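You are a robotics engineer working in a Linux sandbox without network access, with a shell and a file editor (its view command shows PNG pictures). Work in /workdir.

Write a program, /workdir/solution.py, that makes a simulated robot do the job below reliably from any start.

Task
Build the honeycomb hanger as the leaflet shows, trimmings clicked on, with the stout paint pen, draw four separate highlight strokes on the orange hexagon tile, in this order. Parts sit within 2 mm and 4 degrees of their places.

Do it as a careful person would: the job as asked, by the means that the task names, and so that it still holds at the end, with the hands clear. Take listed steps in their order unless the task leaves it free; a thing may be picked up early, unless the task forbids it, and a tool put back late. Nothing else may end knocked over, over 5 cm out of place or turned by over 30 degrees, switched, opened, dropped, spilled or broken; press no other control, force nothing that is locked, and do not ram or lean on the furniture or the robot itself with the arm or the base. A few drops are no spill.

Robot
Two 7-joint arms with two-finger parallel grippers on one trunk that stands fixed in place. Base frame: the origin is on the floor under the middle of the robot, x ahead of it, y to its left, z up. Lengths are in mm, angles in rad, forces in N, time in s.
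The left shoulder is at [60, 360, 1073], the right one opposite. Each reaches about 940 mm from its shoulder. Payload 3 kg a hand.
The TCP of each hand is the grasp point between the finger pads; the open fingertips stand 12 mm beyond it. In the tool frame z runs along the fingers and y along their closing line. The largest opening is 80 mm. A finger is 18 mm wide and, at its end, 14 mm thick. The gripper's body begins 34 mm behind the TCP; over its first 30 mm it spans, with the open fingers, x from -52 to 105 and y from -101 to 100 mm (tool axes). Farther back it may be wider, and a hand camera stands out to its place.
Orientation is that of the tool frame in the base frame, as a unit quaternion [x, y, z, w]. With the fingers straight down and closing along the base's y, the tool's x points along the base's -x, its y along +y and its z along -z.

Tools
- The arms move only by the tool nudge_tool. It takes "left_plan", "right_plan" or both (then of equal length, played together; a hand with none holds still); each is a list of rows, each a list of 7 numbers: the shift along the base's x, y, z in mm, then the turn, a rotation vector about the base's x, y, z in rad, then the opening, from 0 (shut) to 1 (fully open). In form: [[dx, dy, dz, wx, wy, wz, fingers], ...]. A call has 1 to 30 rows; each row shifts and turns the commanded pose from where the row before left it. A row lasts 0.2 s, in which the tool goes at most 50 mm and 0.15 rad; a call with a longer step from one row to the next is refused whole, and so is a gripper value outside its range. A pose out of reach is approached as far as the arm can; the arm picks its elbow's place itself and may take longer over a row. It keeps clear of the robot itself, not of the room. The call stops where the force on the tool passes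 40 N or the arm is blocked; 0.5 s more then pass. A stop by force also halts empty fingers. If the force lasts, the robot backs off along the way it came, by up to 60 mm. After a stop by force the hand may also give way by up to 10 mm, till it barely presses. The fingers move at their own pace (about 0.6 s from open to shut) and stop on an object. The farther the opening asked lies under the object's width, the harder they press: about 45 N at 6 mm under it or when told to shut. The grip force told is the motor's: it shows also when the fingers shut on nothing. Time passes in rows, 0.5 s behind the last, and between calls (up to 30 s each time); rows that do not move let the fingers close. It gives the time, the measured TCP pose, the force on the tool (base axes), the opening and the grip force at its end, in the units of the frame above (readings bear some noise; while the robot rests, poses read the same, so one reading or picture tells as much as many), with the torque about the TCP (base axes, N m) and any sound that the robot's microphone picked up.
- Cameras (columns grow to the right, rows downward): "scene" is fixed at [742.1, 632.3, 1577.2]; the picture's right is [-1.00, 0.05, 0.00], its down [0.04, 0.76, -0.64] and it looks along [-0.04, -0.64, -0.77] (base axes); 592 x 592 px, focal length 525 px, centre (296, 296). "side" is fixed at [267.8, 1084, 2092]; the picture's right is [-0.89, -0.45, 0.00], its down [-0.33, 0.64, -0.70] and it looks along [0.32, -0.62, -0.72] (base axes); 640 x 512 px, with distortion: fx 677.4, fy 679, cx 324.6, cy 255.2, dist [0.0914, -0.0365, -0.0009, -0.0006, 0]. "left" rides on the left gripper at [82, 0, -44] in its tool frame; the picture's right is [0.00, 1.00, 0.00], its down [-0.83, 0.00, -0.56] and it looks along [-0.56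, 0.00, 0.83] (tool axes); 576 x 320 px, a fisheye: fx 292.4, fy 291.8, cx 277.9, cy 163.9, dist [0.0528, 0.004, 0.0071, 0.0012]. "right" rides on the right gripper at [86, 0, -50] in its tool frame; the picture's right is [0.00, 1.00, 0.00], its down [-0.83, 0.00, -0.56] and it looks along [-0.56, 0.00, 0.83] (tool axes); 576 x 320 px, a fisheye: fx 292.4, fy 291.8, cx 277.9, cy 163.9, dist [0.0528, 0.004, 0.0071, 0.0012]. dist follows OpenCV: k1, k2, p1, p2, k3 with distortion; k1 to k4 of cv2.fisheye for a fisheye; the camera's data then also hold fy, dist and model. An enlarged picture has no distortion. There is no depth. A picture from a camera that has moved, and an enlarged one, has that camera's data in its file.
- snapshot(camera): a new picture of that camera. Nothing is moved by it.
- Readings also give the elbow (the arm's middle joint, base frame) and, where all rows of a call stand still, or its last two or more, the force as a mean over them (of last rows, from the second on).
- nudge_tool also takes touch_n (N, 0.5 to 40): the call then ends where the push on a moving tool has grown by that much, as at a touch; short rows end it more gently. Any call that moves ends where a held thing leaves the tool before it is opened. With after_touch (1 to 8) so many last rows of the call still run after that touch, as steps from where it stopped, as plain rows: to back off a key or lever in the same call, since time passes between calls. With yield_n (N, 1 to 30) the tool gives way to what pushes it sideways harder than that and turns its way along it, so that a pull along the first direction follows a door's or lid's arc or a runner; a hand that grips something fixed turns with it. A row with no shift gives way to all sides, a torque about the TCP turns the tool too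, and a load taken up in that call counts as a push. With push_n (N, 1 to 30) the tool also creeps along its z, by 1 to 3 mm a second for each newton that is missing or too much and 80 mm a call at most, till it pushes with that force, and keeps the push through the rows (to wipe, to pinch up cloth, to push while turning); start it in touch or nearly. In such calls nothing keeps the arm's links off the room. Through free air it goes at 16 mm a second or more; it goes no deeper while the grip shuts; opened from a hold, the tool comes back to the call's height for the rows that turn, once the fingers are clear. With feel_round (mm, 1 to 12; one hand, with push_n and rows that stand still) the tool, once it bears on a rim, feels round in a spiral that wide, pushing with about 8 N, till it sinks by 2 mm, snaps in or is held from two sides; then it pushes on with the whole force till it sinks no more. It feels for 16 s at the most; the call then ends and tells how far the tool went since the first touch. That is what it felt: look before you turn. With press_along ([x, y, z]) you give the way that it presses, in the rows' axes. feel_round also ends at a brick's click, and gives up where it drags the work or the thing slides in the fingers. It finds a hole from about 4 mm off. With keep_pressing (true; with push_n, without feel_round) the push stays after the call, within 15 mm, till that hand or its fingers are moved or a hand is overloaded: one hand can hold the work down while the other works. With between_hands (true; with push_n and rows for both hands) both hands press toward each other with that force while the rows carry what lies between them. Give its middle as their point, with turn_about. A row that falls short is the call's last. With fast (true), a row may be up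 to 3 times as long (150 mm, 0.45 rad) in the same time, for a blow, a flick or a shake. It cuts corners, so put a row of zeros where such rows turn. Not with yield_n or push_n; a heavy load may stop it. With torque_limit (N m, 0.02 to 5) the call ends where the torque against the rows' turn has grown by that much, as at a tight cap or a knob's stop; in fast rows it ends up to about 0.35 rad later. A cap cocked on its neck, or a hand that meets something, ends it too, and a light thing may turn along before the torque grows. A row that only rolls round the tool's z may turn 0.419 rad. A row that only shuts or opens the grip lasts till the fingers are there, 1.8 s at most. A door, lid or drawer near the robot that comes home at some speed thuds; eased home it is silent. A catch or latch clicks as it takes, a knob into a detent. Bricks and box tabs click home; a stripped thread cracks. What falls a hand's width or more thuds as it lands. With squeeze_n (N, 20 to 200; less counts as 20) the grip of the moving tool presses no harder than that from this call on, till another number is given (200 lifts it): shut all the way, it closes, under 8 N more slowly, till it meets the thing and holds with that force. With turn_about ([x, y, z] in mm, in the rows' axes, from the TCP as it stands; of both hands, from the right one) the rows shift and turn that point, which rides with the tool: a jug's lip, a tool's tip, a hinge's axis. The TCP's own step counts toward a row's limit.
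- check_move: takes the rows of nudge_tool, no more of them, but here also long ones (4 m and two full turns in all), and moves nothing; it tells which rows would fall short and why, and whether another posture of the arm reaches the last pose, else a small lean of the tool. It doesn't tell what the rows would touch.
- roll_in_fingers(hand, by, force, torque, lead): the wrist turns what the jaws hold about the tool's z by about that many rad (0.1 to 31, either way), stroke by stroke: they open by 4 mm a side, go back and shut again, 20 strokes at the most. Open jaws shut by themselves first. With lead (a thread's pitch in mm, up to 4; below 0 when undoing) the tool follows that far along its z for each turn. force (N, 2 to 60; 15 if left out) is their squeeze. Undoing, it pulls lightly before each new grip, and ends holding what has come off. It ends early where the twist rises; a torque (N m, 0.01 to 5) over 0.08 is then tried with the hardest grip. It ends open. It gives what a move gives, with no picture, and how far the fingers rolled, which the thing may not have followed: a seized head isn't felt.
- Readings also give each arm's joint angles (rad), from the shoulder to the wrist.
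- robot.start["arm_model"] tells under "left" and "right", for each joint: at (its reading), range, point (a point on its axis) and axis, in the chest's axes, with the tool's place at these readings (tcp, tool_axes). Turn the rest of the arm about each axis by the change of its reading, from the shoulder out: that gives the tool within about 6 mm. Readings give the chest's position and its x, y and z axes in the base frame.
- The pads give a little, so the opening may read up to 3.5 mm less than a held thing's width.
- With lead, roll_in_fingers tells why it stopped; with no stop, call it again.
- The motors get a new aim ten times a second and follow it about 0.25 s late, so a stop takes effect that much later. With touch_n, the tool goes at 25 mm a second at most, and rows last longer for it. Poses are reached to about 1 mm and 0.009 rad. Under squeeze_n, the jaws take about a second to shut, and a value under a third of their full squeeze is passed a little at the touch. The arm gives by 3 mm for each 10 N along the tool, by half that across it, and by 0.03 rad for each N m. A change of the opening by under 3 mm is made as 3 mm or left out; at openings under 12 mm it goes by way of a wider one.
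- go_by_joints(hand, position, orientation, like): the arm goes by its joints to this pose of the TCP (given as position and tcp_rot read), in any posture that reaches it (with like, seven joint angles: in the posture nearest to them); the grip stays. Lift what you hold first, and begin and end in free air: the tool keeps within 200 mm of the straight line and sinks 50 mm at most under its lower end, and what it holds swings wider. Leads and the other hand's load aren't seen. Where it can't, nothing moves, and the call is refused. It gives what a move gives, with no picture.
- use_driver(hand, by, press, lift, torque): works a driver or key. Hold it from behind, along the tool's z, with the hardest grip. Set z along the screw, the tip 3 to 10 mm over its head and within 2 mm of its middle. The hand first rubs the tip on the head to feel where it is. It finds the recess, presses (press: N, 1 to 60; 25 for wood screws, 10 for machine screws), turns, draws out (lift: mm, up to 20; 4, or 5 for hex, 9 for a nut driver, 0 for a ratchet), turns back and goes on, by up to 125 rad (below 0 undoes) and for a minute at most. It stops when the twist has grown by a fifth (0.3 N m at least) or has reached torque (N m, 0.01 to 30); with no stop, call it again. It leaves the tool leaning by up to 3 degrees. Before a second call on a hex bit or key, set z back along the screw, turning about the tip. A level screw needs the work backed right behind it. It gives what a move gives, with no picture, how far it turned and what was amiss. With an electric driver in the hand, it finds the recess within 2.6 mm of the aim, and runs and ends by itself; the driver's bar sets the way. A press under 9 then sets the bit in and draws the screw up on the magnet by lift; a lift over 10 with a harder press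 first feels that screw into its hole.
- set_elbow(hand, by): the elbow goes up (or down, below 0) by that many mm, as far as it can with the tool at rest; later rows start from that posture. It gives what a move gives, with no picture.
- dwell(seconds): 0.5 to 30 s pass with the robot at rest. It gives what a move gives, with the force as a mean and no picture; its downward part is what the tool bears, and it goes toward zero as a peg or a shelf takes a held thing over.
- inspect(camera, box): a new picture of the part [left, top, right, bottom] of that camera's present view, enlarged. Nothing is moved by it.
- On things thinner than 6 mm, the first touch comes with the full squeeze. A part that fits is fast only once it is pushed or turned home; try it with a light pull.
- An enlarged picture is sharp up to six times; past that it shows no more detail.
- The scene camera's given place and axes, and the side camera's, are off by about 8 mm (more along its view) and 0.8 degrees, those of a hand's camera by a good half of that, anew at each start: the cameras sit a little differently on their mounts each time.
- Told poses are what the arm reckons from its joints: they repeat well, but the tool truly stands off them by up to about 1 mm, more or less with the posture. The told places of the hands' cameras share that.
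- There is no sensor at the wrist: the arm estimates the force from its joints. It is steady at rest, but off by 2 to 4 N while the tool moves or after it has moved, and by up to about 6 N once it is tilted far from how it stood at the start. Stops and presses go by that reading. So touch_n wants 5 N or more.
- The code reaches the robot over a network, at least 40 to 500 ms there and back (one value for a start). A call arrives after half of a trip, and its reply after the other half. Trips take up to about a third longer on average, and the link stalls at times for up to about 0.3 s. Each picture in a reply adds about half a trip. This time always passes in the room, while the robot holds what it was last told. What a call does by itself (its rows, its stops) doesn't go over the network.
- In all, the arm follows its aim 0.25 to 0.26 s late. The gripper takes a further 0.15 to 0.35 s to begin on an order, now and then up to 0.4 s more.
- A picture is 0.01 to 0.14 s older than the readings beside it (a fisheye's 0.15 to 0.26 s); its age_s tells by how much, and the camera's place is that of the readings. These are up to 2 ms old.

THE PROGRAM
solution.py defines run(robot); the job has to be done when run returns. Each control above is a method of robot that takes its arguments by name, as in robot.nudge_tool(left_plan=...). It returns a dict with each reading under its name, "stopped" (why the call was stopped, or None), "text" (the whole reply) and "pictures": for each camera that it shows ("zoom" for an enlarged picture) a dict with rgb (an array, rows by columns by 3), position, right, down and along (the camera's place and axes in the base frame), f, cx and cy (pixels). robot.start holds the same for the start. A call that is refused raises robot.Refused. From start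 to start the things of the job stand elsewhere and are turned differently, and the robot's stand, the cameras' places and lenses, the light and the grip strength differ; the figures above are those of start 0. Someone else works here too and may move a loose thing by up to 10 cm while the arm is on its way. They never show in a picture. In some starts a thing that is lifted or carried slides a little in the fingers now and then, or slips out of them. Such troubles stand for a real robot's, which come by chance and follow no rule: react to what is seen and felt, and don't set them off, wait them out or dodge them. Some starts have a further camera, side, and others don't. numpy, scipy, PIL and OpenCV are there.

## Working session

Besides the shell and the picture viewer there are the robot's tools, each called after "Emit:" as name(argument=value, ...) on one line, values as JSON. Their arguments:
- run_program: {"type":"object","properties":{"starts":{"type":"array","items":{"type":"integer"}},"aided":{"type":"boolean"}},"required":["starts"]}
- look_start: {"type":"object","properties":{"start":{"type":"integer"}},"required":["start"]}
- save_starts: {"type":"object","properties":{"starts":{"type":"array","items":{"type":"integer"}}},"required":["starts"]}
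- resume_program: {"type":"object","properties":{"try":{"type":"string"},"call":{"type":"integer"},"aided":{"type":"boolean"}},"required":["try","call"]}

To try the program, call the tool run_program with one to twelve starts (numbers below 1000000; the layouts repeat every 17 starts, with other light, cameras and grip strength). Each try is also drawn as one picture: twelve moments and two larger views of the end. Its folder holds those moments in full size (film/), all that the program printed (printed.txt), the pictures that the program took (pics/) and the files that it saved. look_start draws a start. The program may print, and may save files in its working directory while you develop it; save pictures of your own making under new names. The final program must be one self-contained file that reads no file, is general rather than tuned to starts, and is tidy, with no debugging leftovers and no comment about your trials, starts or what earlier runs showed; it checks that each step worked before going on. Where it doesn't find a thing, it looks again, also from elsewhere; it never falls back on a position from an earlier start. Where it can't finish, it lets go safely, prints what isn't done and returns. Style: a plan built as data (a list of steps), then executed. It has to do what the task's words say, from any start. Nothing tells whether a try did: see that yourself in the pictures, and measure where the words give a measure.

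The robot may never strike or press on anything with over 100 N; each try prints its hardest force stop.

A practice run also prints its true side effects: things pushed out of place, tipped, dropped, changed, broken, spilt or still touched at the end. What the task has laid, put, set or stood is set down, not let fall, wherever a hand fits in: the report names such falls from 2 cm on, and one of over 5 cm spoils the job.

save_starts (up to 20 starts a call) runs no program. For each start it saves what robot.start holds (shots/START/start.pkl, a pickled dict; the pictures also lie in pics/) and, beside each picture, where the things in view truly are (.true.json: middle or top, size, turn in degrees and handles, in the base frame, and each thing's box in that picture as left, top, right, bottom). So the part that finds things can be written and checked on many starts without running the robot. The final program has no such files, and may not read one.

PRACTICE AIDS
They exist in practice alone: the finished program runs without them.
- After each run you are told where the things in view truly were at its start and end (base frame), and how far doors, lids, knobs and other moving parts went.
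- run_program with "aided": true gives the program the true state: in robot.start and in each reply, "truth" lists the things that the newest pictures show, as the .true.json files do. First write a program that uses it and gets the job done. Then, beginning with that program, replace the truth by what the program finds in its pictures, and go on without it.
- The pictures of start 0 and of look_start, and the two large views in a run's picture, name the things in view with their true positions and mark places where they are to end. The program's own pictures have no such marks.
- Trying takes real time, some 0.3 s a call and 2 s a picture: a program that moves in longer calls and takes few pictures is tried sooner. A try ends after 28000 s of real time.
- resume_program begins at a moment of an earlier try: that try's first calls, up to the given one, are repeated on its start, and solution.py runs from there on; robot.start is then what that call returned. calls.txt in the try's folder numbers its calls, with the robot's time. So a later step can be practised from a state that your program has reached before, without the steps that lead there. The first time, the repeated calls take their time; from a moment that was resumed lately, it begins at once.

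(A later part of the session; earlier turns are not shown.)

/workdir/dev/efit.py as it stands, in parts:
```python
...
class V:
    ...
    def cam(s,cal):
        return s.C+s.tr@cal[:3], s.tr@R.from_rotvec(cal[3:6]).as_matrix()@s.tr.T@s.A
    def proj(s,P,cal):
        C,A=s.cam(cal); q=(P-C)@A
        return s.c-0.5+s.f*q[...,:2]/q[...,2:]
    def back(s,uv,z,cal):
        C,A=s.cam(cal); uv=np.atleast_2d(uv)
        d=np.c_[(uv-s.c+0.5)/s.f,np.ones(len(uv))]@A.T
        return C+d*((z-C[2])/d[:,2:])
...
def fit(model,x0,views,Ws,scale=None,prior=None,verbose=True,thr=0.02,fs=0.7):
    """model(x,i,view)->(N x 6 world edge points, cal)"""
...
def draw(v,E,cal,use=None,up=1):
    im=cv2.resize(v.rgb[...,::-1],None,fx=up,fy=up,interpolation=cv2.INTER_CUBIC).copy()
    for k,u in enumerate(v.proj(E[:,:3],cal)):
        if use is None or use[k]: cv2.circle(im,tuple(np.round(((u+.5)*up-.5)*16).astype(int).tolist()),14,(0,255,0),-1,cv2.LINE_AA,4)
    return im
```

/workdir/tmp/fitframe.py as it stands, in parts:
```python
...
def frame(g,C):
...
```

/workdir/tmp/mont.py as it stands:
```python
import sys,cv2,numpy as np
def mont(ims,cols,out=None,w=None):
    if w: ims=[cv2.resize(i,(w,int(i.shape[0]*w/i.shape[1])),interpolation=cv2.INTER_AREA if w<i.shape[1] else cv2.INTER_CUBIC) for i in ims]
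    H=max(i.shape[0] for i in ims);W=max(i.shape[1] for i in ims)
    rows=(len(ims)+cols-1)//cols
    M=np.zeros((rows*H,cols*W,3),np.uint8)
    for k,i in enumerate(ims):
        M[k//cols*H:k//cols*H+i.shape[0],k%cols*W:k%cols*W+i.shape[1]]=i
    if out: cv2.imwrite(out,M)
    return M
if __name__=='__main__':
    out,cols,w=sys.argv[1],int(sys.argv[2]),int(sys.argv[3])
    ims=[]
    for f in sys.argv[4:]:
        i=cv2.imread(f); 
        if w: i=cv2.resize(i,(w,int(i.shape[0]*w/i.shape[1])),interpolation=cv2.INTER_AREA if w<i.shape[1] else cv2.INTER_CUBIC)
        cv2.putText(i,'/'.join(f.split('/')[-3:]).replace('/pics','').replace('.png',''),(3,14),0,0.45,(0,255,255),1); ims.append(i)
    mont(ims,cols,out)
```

Emit:
run_program(starts=[1])

```text
start 1: the program ran to its end; ended at 42 s after 38 calls; force stops 0; side effects: none; picture: runs/007_start1/film.png
truly, at the start (base frame, mm): honeycomb frame middle [743.0, 27.0, 753.0], turned -82.0 degrees; teal hexagon tile middle [648.0, -302.0, 747.0], turned 93.0 degrees; orange hexagon tile middle [692.0, 266.0, 747.0], turned 164.0 degrees; white hexagon tile middle [761.0, 362.0, 747.0], turned 64.0 degrees; red bead middle [718.0, 190.0, 747.0], turned -65.0 degrees; small sunflower middle [790.0, -200.0, 747.0], turned 29.0 degrees; gingham bow middle [702.0, -134.0, 748.0], turned 16.0 degrees; resin bee middle [823.0, 241.0, 747.0], turned 120.0 degrees; stout paint pen middle [816.0, -307.0, 811.0], turned -78.0 degrees; pen stand middle [816.0, -308.0, 763.0], turned -78.0 degrees
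truly, at the end (base frame, mm): honeycomb frame middle [743.0, 27.0, 753.0], turned -82.0 degrees; teal hexagon tile middle [648.0, -302.0, 747.0], turned 93.0 degrees; orange hexagon tile middle [692.0, 266.0, 747.0], turned 164.0 degrees; white hexagon tile middle [761.0, 362.0, 747.0], turned 64.0 degrees; red bead middle [718.0, 190.0, 747.0], turned -65.0 degrees; small sunflower middle [790.0, -200.0, 747.0], turned 29.0 degrees; gingham bow middle [702.0, -134.0, 748.0], turned 16.0 degrees; resin bee middle [823.0, 241.0, 747.0], turned 120.0 degrees; stout paint pen middle [816.0, -307.0, 811.0], turned -78.0 degrees; leaflet middle [990.0, -26.0, 873.0], turned -90.0 degrees; pen stand middle [816.0, -308.0, 763.0], turned -78.0 degrees
] [0. 0. 0.] 1.3
[0.0, -0.3, 0.0, 0.0, 0.0, 0.0] 3 [] -> [0. 0. 0.] [661.4  58.9 849.9] [0. 0. 0.] 1.2
[0.0, -0.3, 0.0, 0.0, 0.0, 0.0] 3 [] -> [0. 0. 0.] [661.4  58.9 849.9] [0. 0. 0.] 1.3
[0, 0, -1, 0, 0, 0] 1 [] -> [-0.2 -0.4 -1.4] [661.2  58.5 848.5] [0. 0. 0.] 0.8
[0, 0, -1, 0, 0, 0] 1 [] -> [ 0.1  0.  -1. ] [661.3  58.5 847.5] [0. 0. 0.] 0.8
[0, 0, -1, 0, 0, 0] 1 [] -> [ 0.1  0.2 -1.2] [661.4  58.7 846.3] [0. 0. 0.] 0.9
[0, 0, -1, 0, 0, 0] 1 [] -> [ 0.   0.  -0.9] [661.4  58.7 845.4] [0. 0. 0.] 0.8
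[0, 0, -5, 0, 0, 0] 5 [] -> [ 0.   0.  -4.3] [661.4  58.7 841.1] [0. 0. 0.] 1.6
[0, 0, -5, 0, 0, 0] 5 [] -> [ 0.2  0.  -5.1] [661.6  58.7 836. ] [0. 0. 0.] 1.7
[0, 0, -5, 0, 0, 0] 5 [] -> [-0.2  0.1 -5.3] [661.4  58.8 830.7] [0. 0. 0.] 1.6
[0, 0, -5, 0, 0, 0] 5 ['touch_n'] -> [ 0.1  0.  -5.1] [661.5  58.8 825.6] [0. 0. 0.] 1.6
[0, 0, -5, 0, 0, 0] 5 ['touch_n'] -> [ 0.3  0.  -4.4] [661.8  58.8 821.2] [0. 0. 0.] 1.7
[0, 0, -5, 0, 0, 0] 5 ['touch_n'] -> [-0.1 -0.2 -5.3] [661.7  58.6 815.9] [0. 0. 0.] 1.6
[0, 0, 10, 0, 0, 0] 5 [] -> [0.1 0.1 9.8] [661.8  58.7 825.7] [0. 0. 0.] 1.6
[0, 0, 10, 0, 0, 0] 5 [] -> [ 0.  -0.2  9.9] [661.8  58.5 835.6] [0. 0. 0.] 1.7
[0, 0, 10, 0, 0, 0] 5 [] -> [-0.2 -0.1  9.9] [661.6  58.4 845.5] [0. 0. 0.] 1.6
[0.0, 0.0, 0.0, 0.0, 0.0, 0.01] 1 [] -> [ 0.1  0.  -0.1] [661.7  58.4 845.4] [0.    0.    0.008] 0.9
[0.0, 0.0, 0.0, 0.0, 0.0, 0.01] 1 [] -> [0. 0. 0.] [661.7  58.4 845.4] [0.    0.    0.018] 0.8
[0.0, 0.0, 0.0, 0.0, 0.0, 0.01] 1 [] -> [-0.1  0.   0. ] [661.6  58.4 845.4] [0.    0.    0.026] 0.8
[661.6  58.4 845.4]
[661.6  58.4 845.4]
[661.6  58.4 845.4]
100 {'stopped': None, 'text': 'every row is in reach', 'every row is in reach': '', 'pictures': {}}
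200 {'stopped': None, 'text': 'every row is in reach', 'every row is in reach': '', 'pictures': {}}
260 {'stopped': None, 'text': 'left hand would fall short: row 1 (row 1: the arm is stretched; short by 10.0 mm and 0.017 rad; no clear posture reaches the last pose from here)', 'left hand would fall short': 'row 1 (row 1: the arm is stretched; short by 10.0 mm and 0.017 rad; no clear posture reaches the last pose from here)', 'pictures': {}}
300 {'stopped': None, 'text': 'left hand would fall short: row 1 (row 1: the arm is stretched; short by 59.0 mm and 0.07 rad; no clear posture reaches the last pose from here)', 'left hand would fall short': 'row 1 (row 1: the arm is stretched; short by 59.0 mm and 0.07 rad; no clear posture reaches the last pose from here)', 'pictures': {}}
```

```bash
cd /workdir; head -c 4500 $(ls -d runs/* | tail -1)/printed.txt
```

```text
left [660  60 850] [660.5, 59.6, 849.1] [0.0, 1.0, 0.001, -0.002] F [-2.0, -0.3, -1.0] gap 79.9 0.0 None
[0, 0, 0, 0, 0, 0] 1 [] -> [-0.3 -0.1  0.1] [660.2  59.5 849.2] [0. 0. 0.] 0.9
[0, 0, 0, 0, 0, 0] 1 [] -> [0.  0.1 0.1] [660.2  59.6 849.3] [0. 0. 0.] 0.8
[0, 0, 0, 0, 0, 0] 1 [] -> [0. 0. 0.] [660.2  59.6 849.3] [0. 0. 0.] 0.8
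[0, 0, 0, 0, 0, 0] 4 [] -> [ 0.   0.  -0.1] [660.2  59.6 849.2] [0. 0. 0.] 1.5
[0.3, 0.0, 0.0, 0.0, 0.0, 0.0] 1 [] -> [0.  0.  0.1] [660.2  59.6 849.3] [0. 0. 0.] 0.8
[0.3, 0.0, 0.0, 0.0, 0.0, 0.0] 1 [] -> [0. 0. 0.] [660.2  59.6 849.3] [0. 0. 0.] 0.9
[0.3, 0.0, 0.0, 0.0, 0.0, 0.0] 1 [] -> [ 0.4 -0.2  0.5] [660.6  59.4 849.8] [0. 0. 0.] 0.8
[0.3, 0.0, 0.0, 0.0, 0.0, 0.0] 1 [] -> [0.1 0.  0.2] [660.7  59.4 850. ] [0. 0. 0.] 0.8
[0.3, 0.0, 0.0, 0.0, 0.0, 0.0] 1 [] -> [ 1.4  0.5 -0.3] [662.1  59.9 849.7] [0. 0. 0.] 0.9
[0.0, -0.3, 0.0, 0.0, 0.0, 0.0] 3 [] -> [ 0.  -0.1  0.2] [662.1  59.8 849.9] [0. 0. 0.] 1.2
[0.0, -0.3, 0.0, 0.0, 0.0, 0.0] 3 [] -> [-0.7 -0.9  0.1] [661.4  58.9 850. ] [0. 0. 0.] 1.2
[0.0, -0.3, 0.0, 0.0, 0.0, 0.0] 3 [] -> [ 0.   0.  -0.1] [661.4  58.9 849.9] [0. 0. 0.] 1.3
[0.0, -0.3, 0.0, 0.0, 0.0, 0.0] 3 [] -> [0. 0. 0.] [661.4  58.9 849.9] [0. 0. 0.] 1.2
[0.0, -0.3, 0.0, 0.0, 0.0, 0.0] 3 [] -> [0. 0. 0.] [661.4  58.9 849.9] [0. 0. 0.] 1.3
[0, 0, -1, 0, 0, 0] 1 [] -> [-0.2 -0.4 -1.4] [661.2  58.5 848.5] [0. 0. 0.] 0.8
[0, 0, -1, 0, 0, 0] 1 [] -> [ 0.1  0.  -1. ] [661.3  58.5 847.5] [0. 0. 0.] 0.8
[0, 0, -1, 0, 0, 0] 1 [] -> [ 0.1  0.2 -1.2] [661.4  58.7 846.3] [0. 0. 0.] 0.9
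[0, 0, -1, 0, 0, 0] 1 [] -> [ 0.   0.  -0.9] [661.4  58.7 845.4] [0. 0. 0.] 0.8
[0, 0, -5, 0, 0, 0] 5 [] -> [ 0.   0.  -4.3] [661.4  58.7 841.1] [0. 0. 0.] 1.6
[0, 0, -5, 0, 0, 0] 5 [] -> [ 0.2  0.  -5.1] [661.6  58.7 836. ] [0. 0. 0.] 1.7
[0, 0, -5, 0, 0, 0] 5 [] -> [-0.2  0.1 -5.3] [661.4  58.8 830.7] [0. 0. 0.] 1.6
[0, 0, -5, 0, 0, 0] 5 ['touch_n'] -> [ 0.1  0.  -5.1] [661.5  58.8 825.6] [0. 0. 0.] 1.6
[0, 0, -5, 0, 0, 0] 5 ['touch_n'] -> [ 0.3  0.  -4.4] [661.8  58.8 821.2] [0. 0. 0.] 1.7
[0, 0, -5, 0, 0, 0] 5 ['touch_n'] -> [-0.1 -0.2 -5.3] [661.7  58.6 815.9] [0. 0. 0.] 1.6
[0, 0, 10, 0, 0, 0] 5 [] -> [0.1 0.1 9.8] [661.8  58.7 825.7] [0. 0. 0.] 1.6
[0, 0, 10, 0, 0, 0] 5 [] -> [ 0.  -0.2  9.9] [661.8  58.5 835.6] [0. 0. 0.] 1.7
[0, 0, 10, 0, 0, 0] 5 [] -> [-0.2 -0.1  9.9] [661.6  58.4 845.5] [0. 0. 0.] 1.6
[0.0, 0.0, 0.0, 0.0, 0.0, 0.01] 1 [] -> [ 0.1  0.  -0.1] [661.7  58.4 845.4] [0.    0.    0.008] 0.9
[0.0, 0.0, 0.0, 0.0, 0.0, 0.01] 1 [] -> [0. 0. 0.] [661.7  58.4 845.4] [0.    0.    0.018] 0.8
[0.0, 0.0, 0.0, 0.0, 0.0, 0.01] 1 [] -> [-0.1  0.   0. ] [661.6  58.4 845.4] [0.    0.    0.026] 0.8
[661.6  58.4 845.4]
[661.6  58.4 845.4]
[661.6  58.4 845.4]
100 {'stopped': None, 'text': 'every row is in reach', 'every row is in reach': '', 'pictures': {}}
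200 {'stopped': None, 'text': 'every row is in reach', 'every row is in reach': '', 'pictures': {}}
260 {'stopped': None, 'text': 'left hand would fall short: row 1 (row 1: the arm is stretched; short by 10.0 mm and 0.017 rad; no clear posture reaches the last pose from here)', 'left hand would fall short': 'row 1 (row 1: the arm is stretched; short by 10.0 mm and 0.017 rad; no clear posture reaches the last pose from here)', 'pictures': {}}
300 {'stopped': None, 'text': 'left hand would fall short: row 1 (row 1: the arm is stretched; short by 59.0 mm and 0.07 rad; no clear posture reaches the last pose from here)', 'left hand would fall short': 'row 1 (row 1: the arm is stretched; short by 59.0 mm and 0.07 rad; no clear posture reaches the last pose from here)', 'pictures': {}}
```

```bash
cd /workdir
cat > dev/p1_geom.py <<'E'
"""Builds the honeycomb hanger and draws four highlight strokes on its orange tile.

Lengths are in mm, angles in rad.  A pose is a 4 x 4 matrix in the base frame.
"""
import itertools

import cv2
import numpy as np
from scipy import ndimage
from scipy.spatial import ConvexHull
from scipy.spatial.transform import Rotation

DEG = np.pi / 180


class Trouble(Exception):
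    """A step did not work out; the text says why."""


# --------------------------------------------------------------------------- poses

def pose(x=0.0, y=0.0, z=0.0, yaw=0.0):
    c, s = np.cos(yaw), np.sin(yaw)
    return np.array([[c, -s, 0, x], [s, c, 0, y], [0, 0, 1, z], [0, 0, 0, 1.0]])


def twist(six):
    """The pose with this shift and rotation vector."""
    T = np.eye(4)
    T[:3, :3] = cv2.Rodrigues(np.asarray(six[3:6], float))[0]
    T[:3, 3] = six[:3]
    return T


def inv(T):
    out = np.eye(4)
    out[:3, :3] = T[:3, :3].T
    out[:3, 3] = -T[:3, :3].T @ T[:3, 3]
    return out


def apply(T, points):
    return np.asarray(points, float) @ T[:3, :3].T + T[:3, 3]


def yaw_of(T):
    return np.arctan2(T[1, 0] - T[0, 1], T[0, 0] + T[1, 1])


def lean_of(T):
    return np.arccos(np.clip(T[2, 2], -1, 1))


def wrap(angle, period=2 * np.pi):
    return (angle + period / 2) % period - period / 2


def unit(angle):
    return np.array([np.cos(angle), np.sin(angle)])


def norm(v):
    return np.linalg.norm(v, axis=-1)


# --------------------------------------------------------------------------- shapes

def ring(radius, z, centre=(0, 0), corners=32, narrow=1.0):
    """A closed polygon at height z with a corner on the x axis."""
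    a = np.linspace(0, 2 * np.pi, corners + 1)
    return np.c_[centre[0] + radius * np.cos(a), centre[1] + narrow * radius * np.sin(a), np.full(len(a), z)]


def lathe(profile, **how):
    return np.vstack([ring(radius, z, **how) for radius, z in profile])


def box(xs, ys, zs):
    return np.array(list(itertools.product(xs, ys, zs)), float)


class Solid:
    """A convex body."""

    def __init__(self, points):
        self.hull = ConvexHull(points)
        self.points = np.asarray(points, float)
        self.planes = np.unique(self.hull.equations.round(5), axis=0)

    def outline(self, eye):
        """The edges that bound it as seen from the eye, as pairs of points."""
        front = self.hull.equations @ np.r_[eye, 1] > 0
        facet, k = np.nonzero(front[:, None] & ~front[self.hull.neighbors])
        corners = self.hull.simplices
        return self.points[np.c_[corners[facet, (k + 1) % 3], corners[facet, (k + 2) % 3]]]

    def hides(self, eye, points, grow=-0.2):
        start = self.planes @ np.r_[eye, 1] - grow
        slope = (points - eye) @ self.planes[:, :3].T
        at = -start / np.where(abs(slope) < 1e-9, 1e-9, slope)
        enter = np.where(slope < 0, at, 0).max(1)
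        leave = np.where(slope >= 0, at, 1).min(1)
        return enter < leave


class Shape:
    """What a thing looks like: bodies with an outline, lines on it, and bodies that only hide."""

    def __init__(self, bodies=(), lines=(), hiders=(), step=1.0):
        self.bodies = [Solid(b) for b in bodies]
        self.solids = self.bodies + [Solid(b) for b in hiders]
        self.lines = [np.stack([line[:-1], line[1:]], 1) for line in map(np.asarray, lines)]
        self.step = step

    def hides(self, eye, points, grow=-0.2):
        return np.any([solid.hides(eye, points, grow) for solid in self.solids], axis=0)

    def edges(self, eye, sparse=1.0):
        """Points on the edges that the eye sees, and the edges' directions there."""
        pieces = np.concatenate(self.lines + [body.outline(eye) for body in self.bodies])
        span = pieces[:, 1] - pieces[:, 0]
        length = norm(span)
        end = np.cumsum(length)
        at = np.arange(self.step / 2, end[-1], self.step * sparse)
        k = np.searchsorted(end, at)
        along = span[k] / length[k, None]
        points = pieces[k, 1] - along * (end[k] - at)[:, None]
        seen = ~self.hides(eye, points)
        return points[seen], along[seen]

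E
cat > tmp/parts1.py <<'E'
import sys; sys.path.insert(0,'dev'); sys.path.insert(0,'tmp')
from efit import V,fit,draw,pickle,R
from p1_geom import *
from mont import mont
np.set_printoptions(precision=2,suppress=True,linewidth=200)
L=pickle.load(open('runs/006_start1/log.pkl','rb')); calL,calR=pickle.load(open('tmp/cal1.pkl','rb'))
L0=pickle.load(open('runs/005_start1/log.pkl','rb'))
def gfit(make,g0,idx,p0,Ws=(1.5,1,1,.6,.4,.3,.3),Ls=L,gw=0.3,zw=3):
    """make(g)->(lines, lathes[(profile,how)], hiders): sample params are frozen per piece index"""
    names=list(g0); gv=np.array([g0[k] for k in names],float); ng=len(gv)
    views=[V(Ls[i]) for i in idx]; cals=[calL if Ls[i]['hand']=='left' else calR for i in idx]
    x=np.r_[p0,gv,np.zeros(3*len(views))]; x00=x.copy()
    def T(x,i): return pose(*(x[:3]+x[4+ng+3*i:7+ng+3*i]),x[3])
    for W in Ws:
        bodies,lines,hiders,step=make(dict(zip(names,x[4:4+ng]))); sh=Shape(bodies,lines,hiders,step)
        frozen=[]
        for i,v in enumerate(views):
            eye=apply(inv(T(x,i)),v.cam(cals[i])[0]); ids=[];off=0
            for l in lines: ids.append(np.c_[np.arange(len(l)-1),np.arange(1,len(l))]+off); off+=len(l)
            for b in sh.bodies:
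                front=b.hull.equations@np.r_[eye,1]>0; f,k=np.nonzero(front[:,None]&~front[b.hull.neighbors]); c=b.hull.simplices
                ids.append(np.c_[c[f,(k+1)%3],c[f,(k+2)%3]]+off); off+=len(b.points)
            ids=np.vstack(ids); P=np.vstack(list(lines)+list(bodies)); ln=norm(P[ids[:,1]]-P[ids[:,0]]); end=np.cumsum(ln)
            at=np.arange(step/2,end[-1],step); k=np.searchsorted(end,at); fr=(end[k]-at)/ln[k]
            pts=P[ids[k,1]]*(1-fr[:,None])+P[ids[k,0]]*fr[:,None]; ok=~sh.hides(eye,pts)
            frozen.append((ids[k][ok],fr[ok]))
        cache={}
        def model(x,i,v):
            key=tuple(x[4:4+ng])
            if key not in cache:
                b,l,_,_=make(dict(zip(names,key))); cache[key]=np.vstack(list(l)+list(b))
            P=apply(T(x,i),cache[key]); ids,fr=frozen[i]; a,b=P[ids[:,0]],P[ids[:,1]]
            return np.c_[b*(1-fr[:,None])+a*fr[:,None],(b-a)/norm(b-a)[:,None]],cals[i],np.ones(len(a),bool)
        x,obs=fit(model,x,views,[W],prior=lambda y:np.r_[(y[4:4+ng]-gv)*gw,y[4+ng:]*(8 if W>.9 else 4),(y[2]-p0[2])*zw],verbose=W==Ws[-1],fs=0.6)
    print('pose',x[:3],np.degrees(x[3]).round(2),'offs',x[4+ng:]); print({k:round(float(v),2) for k,v in zip(names,x[4:4+ng])})
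    return [draw(v,*model(x,i,v)) for i,v in enumerate(views)]
def tile(g):
    return [lathe([(g['R'],0),(g['R'],g['h'])],corners=6)],[ring(g['R'],g['h'],corners=6),ring(g['r'],g['h'],(0,g['oy']))],[],1.5
def bead(g):
    return [lathe([(g['r'],0),(g['r'],g['h1']),(g['r2'],g['h'])])],[ring(g['r'],g['h1'])],[],0.6
def flower(g):
    t=np.linspace(-1,1,9); rr=np.array([g['r0'],g['r1'],g['r2'],g['r3'],g['R'],g['r3'],g['r2'],g['r1'],g['r0']])
    pet=[np.c_[rr*np.cos((k+t/2)*np.pi/5),rr*np.sin((k+t/2)*np.pi/5),np.full(9,g['t'])] for k in range(10)]
    return [lathe([(g['r'],g['t']),(g['r'],g['h1']),(g['rt'],g['h'])])],pet,[],0.8
def bee(g):
    a,b,h0,hd=g['a'],g['b'],g['h0'],g['hd']
    body=lathe([(a,0)]+[(a*np.cos(t),h0+hd*np.sin(t)) for t in np.linspace(0,1.45,6)],narrow=b/a)
    lines=[];t=np.linspace(0,np.pi,13)
    for k in range(6):
        x=g['s%d'%k]; q=np.sqrt(1-(x/a)**2)
        y=np.r_[1,np.cos(t),-1]*b*q; z=np.r_[0.5,h0+hd*q*np.sin(t),0.5]; lines.append(np.c_[np.full(15,x),y,z])
    wings=[]
    for s in (1,-1):
        w=apply(pose(g['wx'],g['wy'],g['wz'])@twist([0,0,0,g['wr'],g['wp'],0])@pose(yaw=g['wa']),lathe([(g['wl'],-g['wt']),(g['wl'],0)],narrow=g['ww']/g['wl'],corners=24))*[1,s,1]; wings.append(w)
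    return [body]+wings,lines,[],0.7
def bow(g):
    knob=lathe([(g['r'],0),(g['r'],g['h1']),(g['r2'],g['h2']),(g['rt'],g['h'])])
    xs=np.array([9,13.5,18,22,26]); zs=np.array([g['z%d'%k] for k in range(5)])
    lines=[];hid=[]
    for s in (1,-1):
        for y in (-5,0,5): lines.append(np.c_[s*xs,np.full(5,y*g['p']/5+g['y0']),zs])
        for y in (-10,10): lines.append(np.c_[s*xs[3:],np.full(2,y*g['p']/5+g['y0']),zs[3:]])
        lines.append(np.array([[s*g['cx'],-5,zs[2]],[s*g['cx'],0,zs[2]]])+[0,5,0])
        lines.append(np.array([[s*g['t0x'],-10,g['tz0']],[s*g['t1x'],g['t1y'],g['tz']],[s*g['t2x'],g['t2y'],g['tz']],[s*g['t3x'],g['t3y'],g['tz']],[s*g['t4x'],-14,g['tz0']]]))
        hid.append(np.vstack([box([s*x],[-w,w],[17-z,z]) for x,w,z in zip([6,*xs,28.7],[3,6,9,10.5,11.5,12,12],[9.5,*zs,10.5])]))
    return [knob],lines,hid,0.9
if __name__=='__main__':
    ims=[]
    ims+=gfit(tile,dict(R=32,h=14,r=2.6,oy=22),[0,1,2,3],[692,266,740.8,164*DEG])[:1]
    gfit(tile,dict(R=32,h=14,r=2.6,oy=0),[4,5,6,7],[761,362,740.8,64*DEG])
    ims+=gfit(flower,dict(r0=14.2,r1=16,r2=17.2,r3=18.2,R=19,t=3,r=7.5,h1=12.5,rt=5,h=15),[28,29,30,31],[790,-200,740.5,29*DEG])[:1]
    ims+=gfit(bee,dict(a=16,b=8.5,h0=9,hd=4.5,s0=-11.2,s1=-7.2,s2=-3.4,s3=4,s4=7.6,s5=10.8,wx=-.4,wy=4.8,wz=14.3,wr=0.15,wp=0,wa=-.5,wl=7.6,ww=3.5,wt=.6),[12,13,14,15],[823.5,241,740.8,120*DEG])[:3]
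    a=16*DEG
    ims+=gfit(bow,dict(r=7.5,h1=10,r2=6.5,h2=14,rt=4.5,h=16,z0=11.5,z1=13.5,z2=15,z3=15.5,z4=14.5,p=5,y0=0,cx=18,t0x=2,tz0=2,t1x=15,t1y=-35,tz=1.5,t2x=17.5,t2y=-28,t3x=25,t3y=-28,t4x=14),[22,23,24,25,26,27],[702-11.7*np.sin(a),-134+11.7*np.cos(a),740.5,a])[:6]
    mont(ims,4,'tmp/a.png',w=480)
E
python3 tmp/parts1.py
```

```text
W 0.3 n 1138 med 0.187
W 0.3 n 1137 med 0.184
pose [692.94 266.04 742.1 ] 163.68 offs [ 0.22 -0.68  0.41  0.29 -0.14  0.05 -0.46  0.69 -0.46 -0.05  0.13  0.72]
{'R': 32.05, 'h': 12.13, 'r': 2.54, 'oy': 22.18}
W 0.3 n 932 med 0.132
W 0.3 n 932 med 0.132
pose [762.37 362.25 741.25] 64.63 offs [ 0.2  -0.34 -0.11  0.19  0.09 -0.14 -0.66  0.41  0.06  0.27 -0.16  0.45]
{'R': 32.14, 'h': 12.46, 'r': 2.52, 'oy': 0.08}
W 0.3 n 1046 med 0.28
W 0.3 n 1046 med 0.283
pose [ 790.65 -199.93  740.51] 29.04 offs [ 0.16  0.27  0.27 -0.76 -0.01  0.03  0.15  0.33 -0.2   0.46 -0.59 -0.09]
{'r0': 14.19, 'r1': 15.62, 'r2': 16.82, 'r3': 17.92, 'R': 18.83, 't': 3.45, 'r': 7.43, 'h1': 12.78, 'rt': 5.0, 'h': 15.0}
W 0.3 n 1596 med 0.287
W 0.3 n 1598 med 0.285
pose [823.55 241.47 741.06] 119.78 offs [-0.62 -0.14 -0.64  0.16 -0.49  0.39  0.02  0.65  0.34  0.44 -0.02  0.05]
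{'a': 15.88, 'b': 8.34, 'h0': 9.11, 'hd': 4.83, 's0': -11.49, 's1': -7.42, 's2': -3.84, 's3': 3.85, 's4': 7.14, 's5': 10.5, 'wx': -0.98, 'wy': 4.78, 'wz': 14.59, 'wr': -0.0, 'wp': -0.0, 'wa': -0.49, 'wl': 7.48, 'ww': 3.6, 'wt': 1.28}
W 0.3 n 1138 med 0.661
W 0.3 n 1068 med 0.634
pose [ 698.99 -122.46  740.67] 15.94 offs [ 0.17 -0.55  0.09  0.12  0.27  0.29 -0.03  0.28 -0.02 -0.21 -0.18 -0.11 -0.12  0.2  -0.26  0.06 -0.02  0.1 ]
{'r': 7.91, 'h1': 12.0, 'r2': 6.44, 'h2': 13.95, 'rt': 5.06, 'h': 15.91, 'z0': 11.71, 'z1': 13.73, 'z2': 14.62, 'z3': 14.25, 'z4': 14.75, 'p': 4.95, 'y0': -0.23, 'cx': 18.28, 't0x': 2.32, 'tz0': 1.6, 't1x': 14.82, 't1y': -34.88, 'tz': 1.29, 't2x': 17.59, 't2y': -28.02, 't3x': 24.74, 't3y': -27.63, 't4x': 14.13}
```

View /workdir/tmp/a.png

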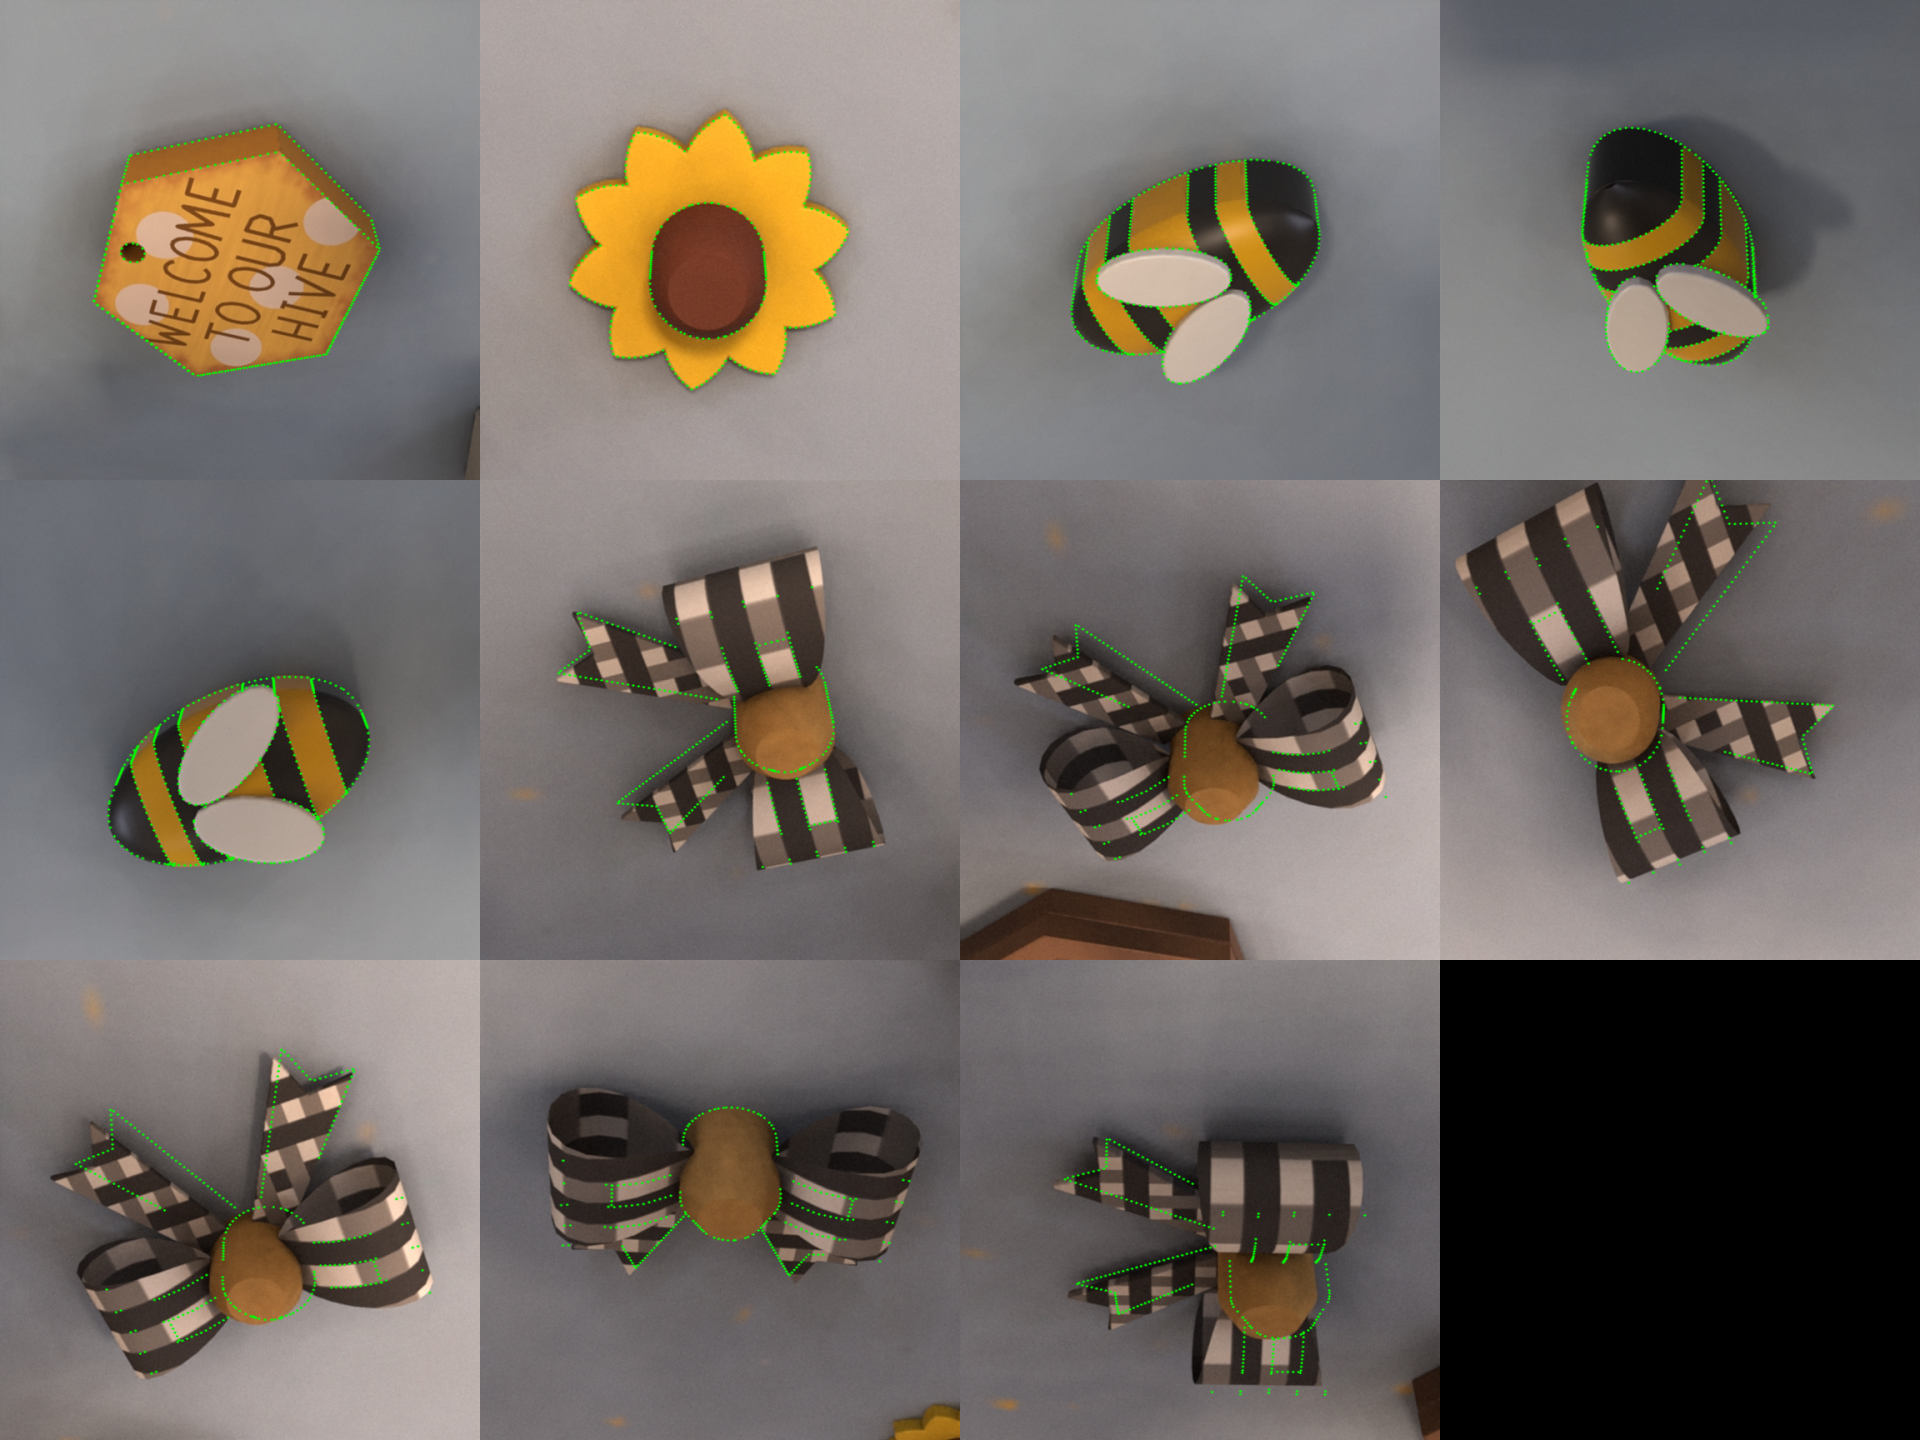

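```bash
cd /workdir; cat > tmp/parts2.py <<'E'
import sys; sys.path.insert(0,'tmp')
from parts1 import *
def tri(obs,Ls=L):
    A=np.zeros((3,3));b=np.zeros(3);rays=[]
    for i,uv in obs.items():
        v=V(Ls[i]); cal=calL if Ls[i]['hand']=='left' else calR; C,_=v.cam(cal); d=v.back(np.array(uv,float),700,cal)[0]-C; d/=norm(d)
        M=np.eye(3)-np.outer(d,d);A+=M;b+=M@C;rays.append((M,C))
    P=np.linalg.solve(A,b); return P,max(norm(M@(P-C)) for M,C in rays)
T=inv(pose(702,-134,740.5,16*DEG))
for n,o in dict(knob={22:(366,330),23:(304,391),24:(202,281),27:(371,433),26:(300,310)},
  inA={22:(93,240),23:(65,243),27:(112,270)},outA={22:(112,159),23:(113,187),27:(162,213)},
  inB={22:(170,406),23:(328,125),27:(129,402)},outB={22:(234,446),23:(420,142),27:(180,443)},
  inA2={22:(93,240),23:(328,125),27:(112,270),24:(472,270)},outA2={22:(112,159),23:(420,142),27:(162,213),24:(450,357)},
  inB2={22:(170,406),23:(65,243),27:(129,402)},outB2={22:(234,446),23:(113,187),27:(180,443),24:(396,30)}).items():
    P,e=tri(o); print(n,apply(T,P),round(e,2))
T=inv(pose(816,-308,740.5,0))
for n,o in dict(pentop={32:(287,505),34:(286,478),36:(287,345)},hole={32:(287,252),34:(287,241),36:(289,232)}).items():
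    P,e=tri(o); print(n,apply(T,P),round(e,2))
E
python3 tmp/parts2.py
```

```text
knob [ 1.97 11.18 15.84] 1.89
inA [  4.59 -26.14  -0.11] 23.46
outA [  0.57 -21.35 -11.29] 23.1
inB [ -4.74 -21.63  14.56] 12.05
outB [-11.28 -15.    23.6 ] 18.99
inA2 [-13.8  -23.33   3.13] 1.31
outA2 [-24.61 -16.28   2.79] 1.44
inB2 [ 21.18 -23.01   4.5 ] 7.5
outB2 [ 20.74 -18.93   5.72] 5.9
pentop [  1.64   0.22 132.8 ] 0.35
hole [ 1.1   1.25 44.8 ] 1.35
```

```bash
cd /workdir; cat > tmp/parts3.py <<'E'
import sys; sys.path.insert(0,'tmp')
from parts1 import *
def rect(v,cal,T,z,half,n=480):
    g=np.linspace(-half,half,n); X,Y=np.meshgrid(g,-g)
    P=apply(T,np.stack([X,Y,np.full_like(X,z)],-1))
    uv=v.proj(P,cal).astype(np.float32); im=cv2.remap(v.rgb[...,::-1],uv[...,0],uv[...,1],cv2.INTER_CUBIC).copy()
    im=np.clip(im*1.4,0,255).astype(np.uint8)
    for t in range(-int(half/5)*5,int(half)+1,5):
        for u in range(-int(half/5)*5,int(half)+1,5):
            cv2.circle(im,(int((t+half)/2/half*(n-1)),int((half-u)/2/half*(n-1))),2 if t==0 or u==0 else 1,(0,255,0),-1)
    return im
T=pose(702,-134,740.5,16*DEG)@pose(1,11.7)
mont([rect(V(L[i]),calR,T,z,38) for z in (15.5,2.5) for i in (22,23,24,27)],4,'tmp/a.png')
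E
python3 tmp/parts3.py
```

```text
(no output)
```

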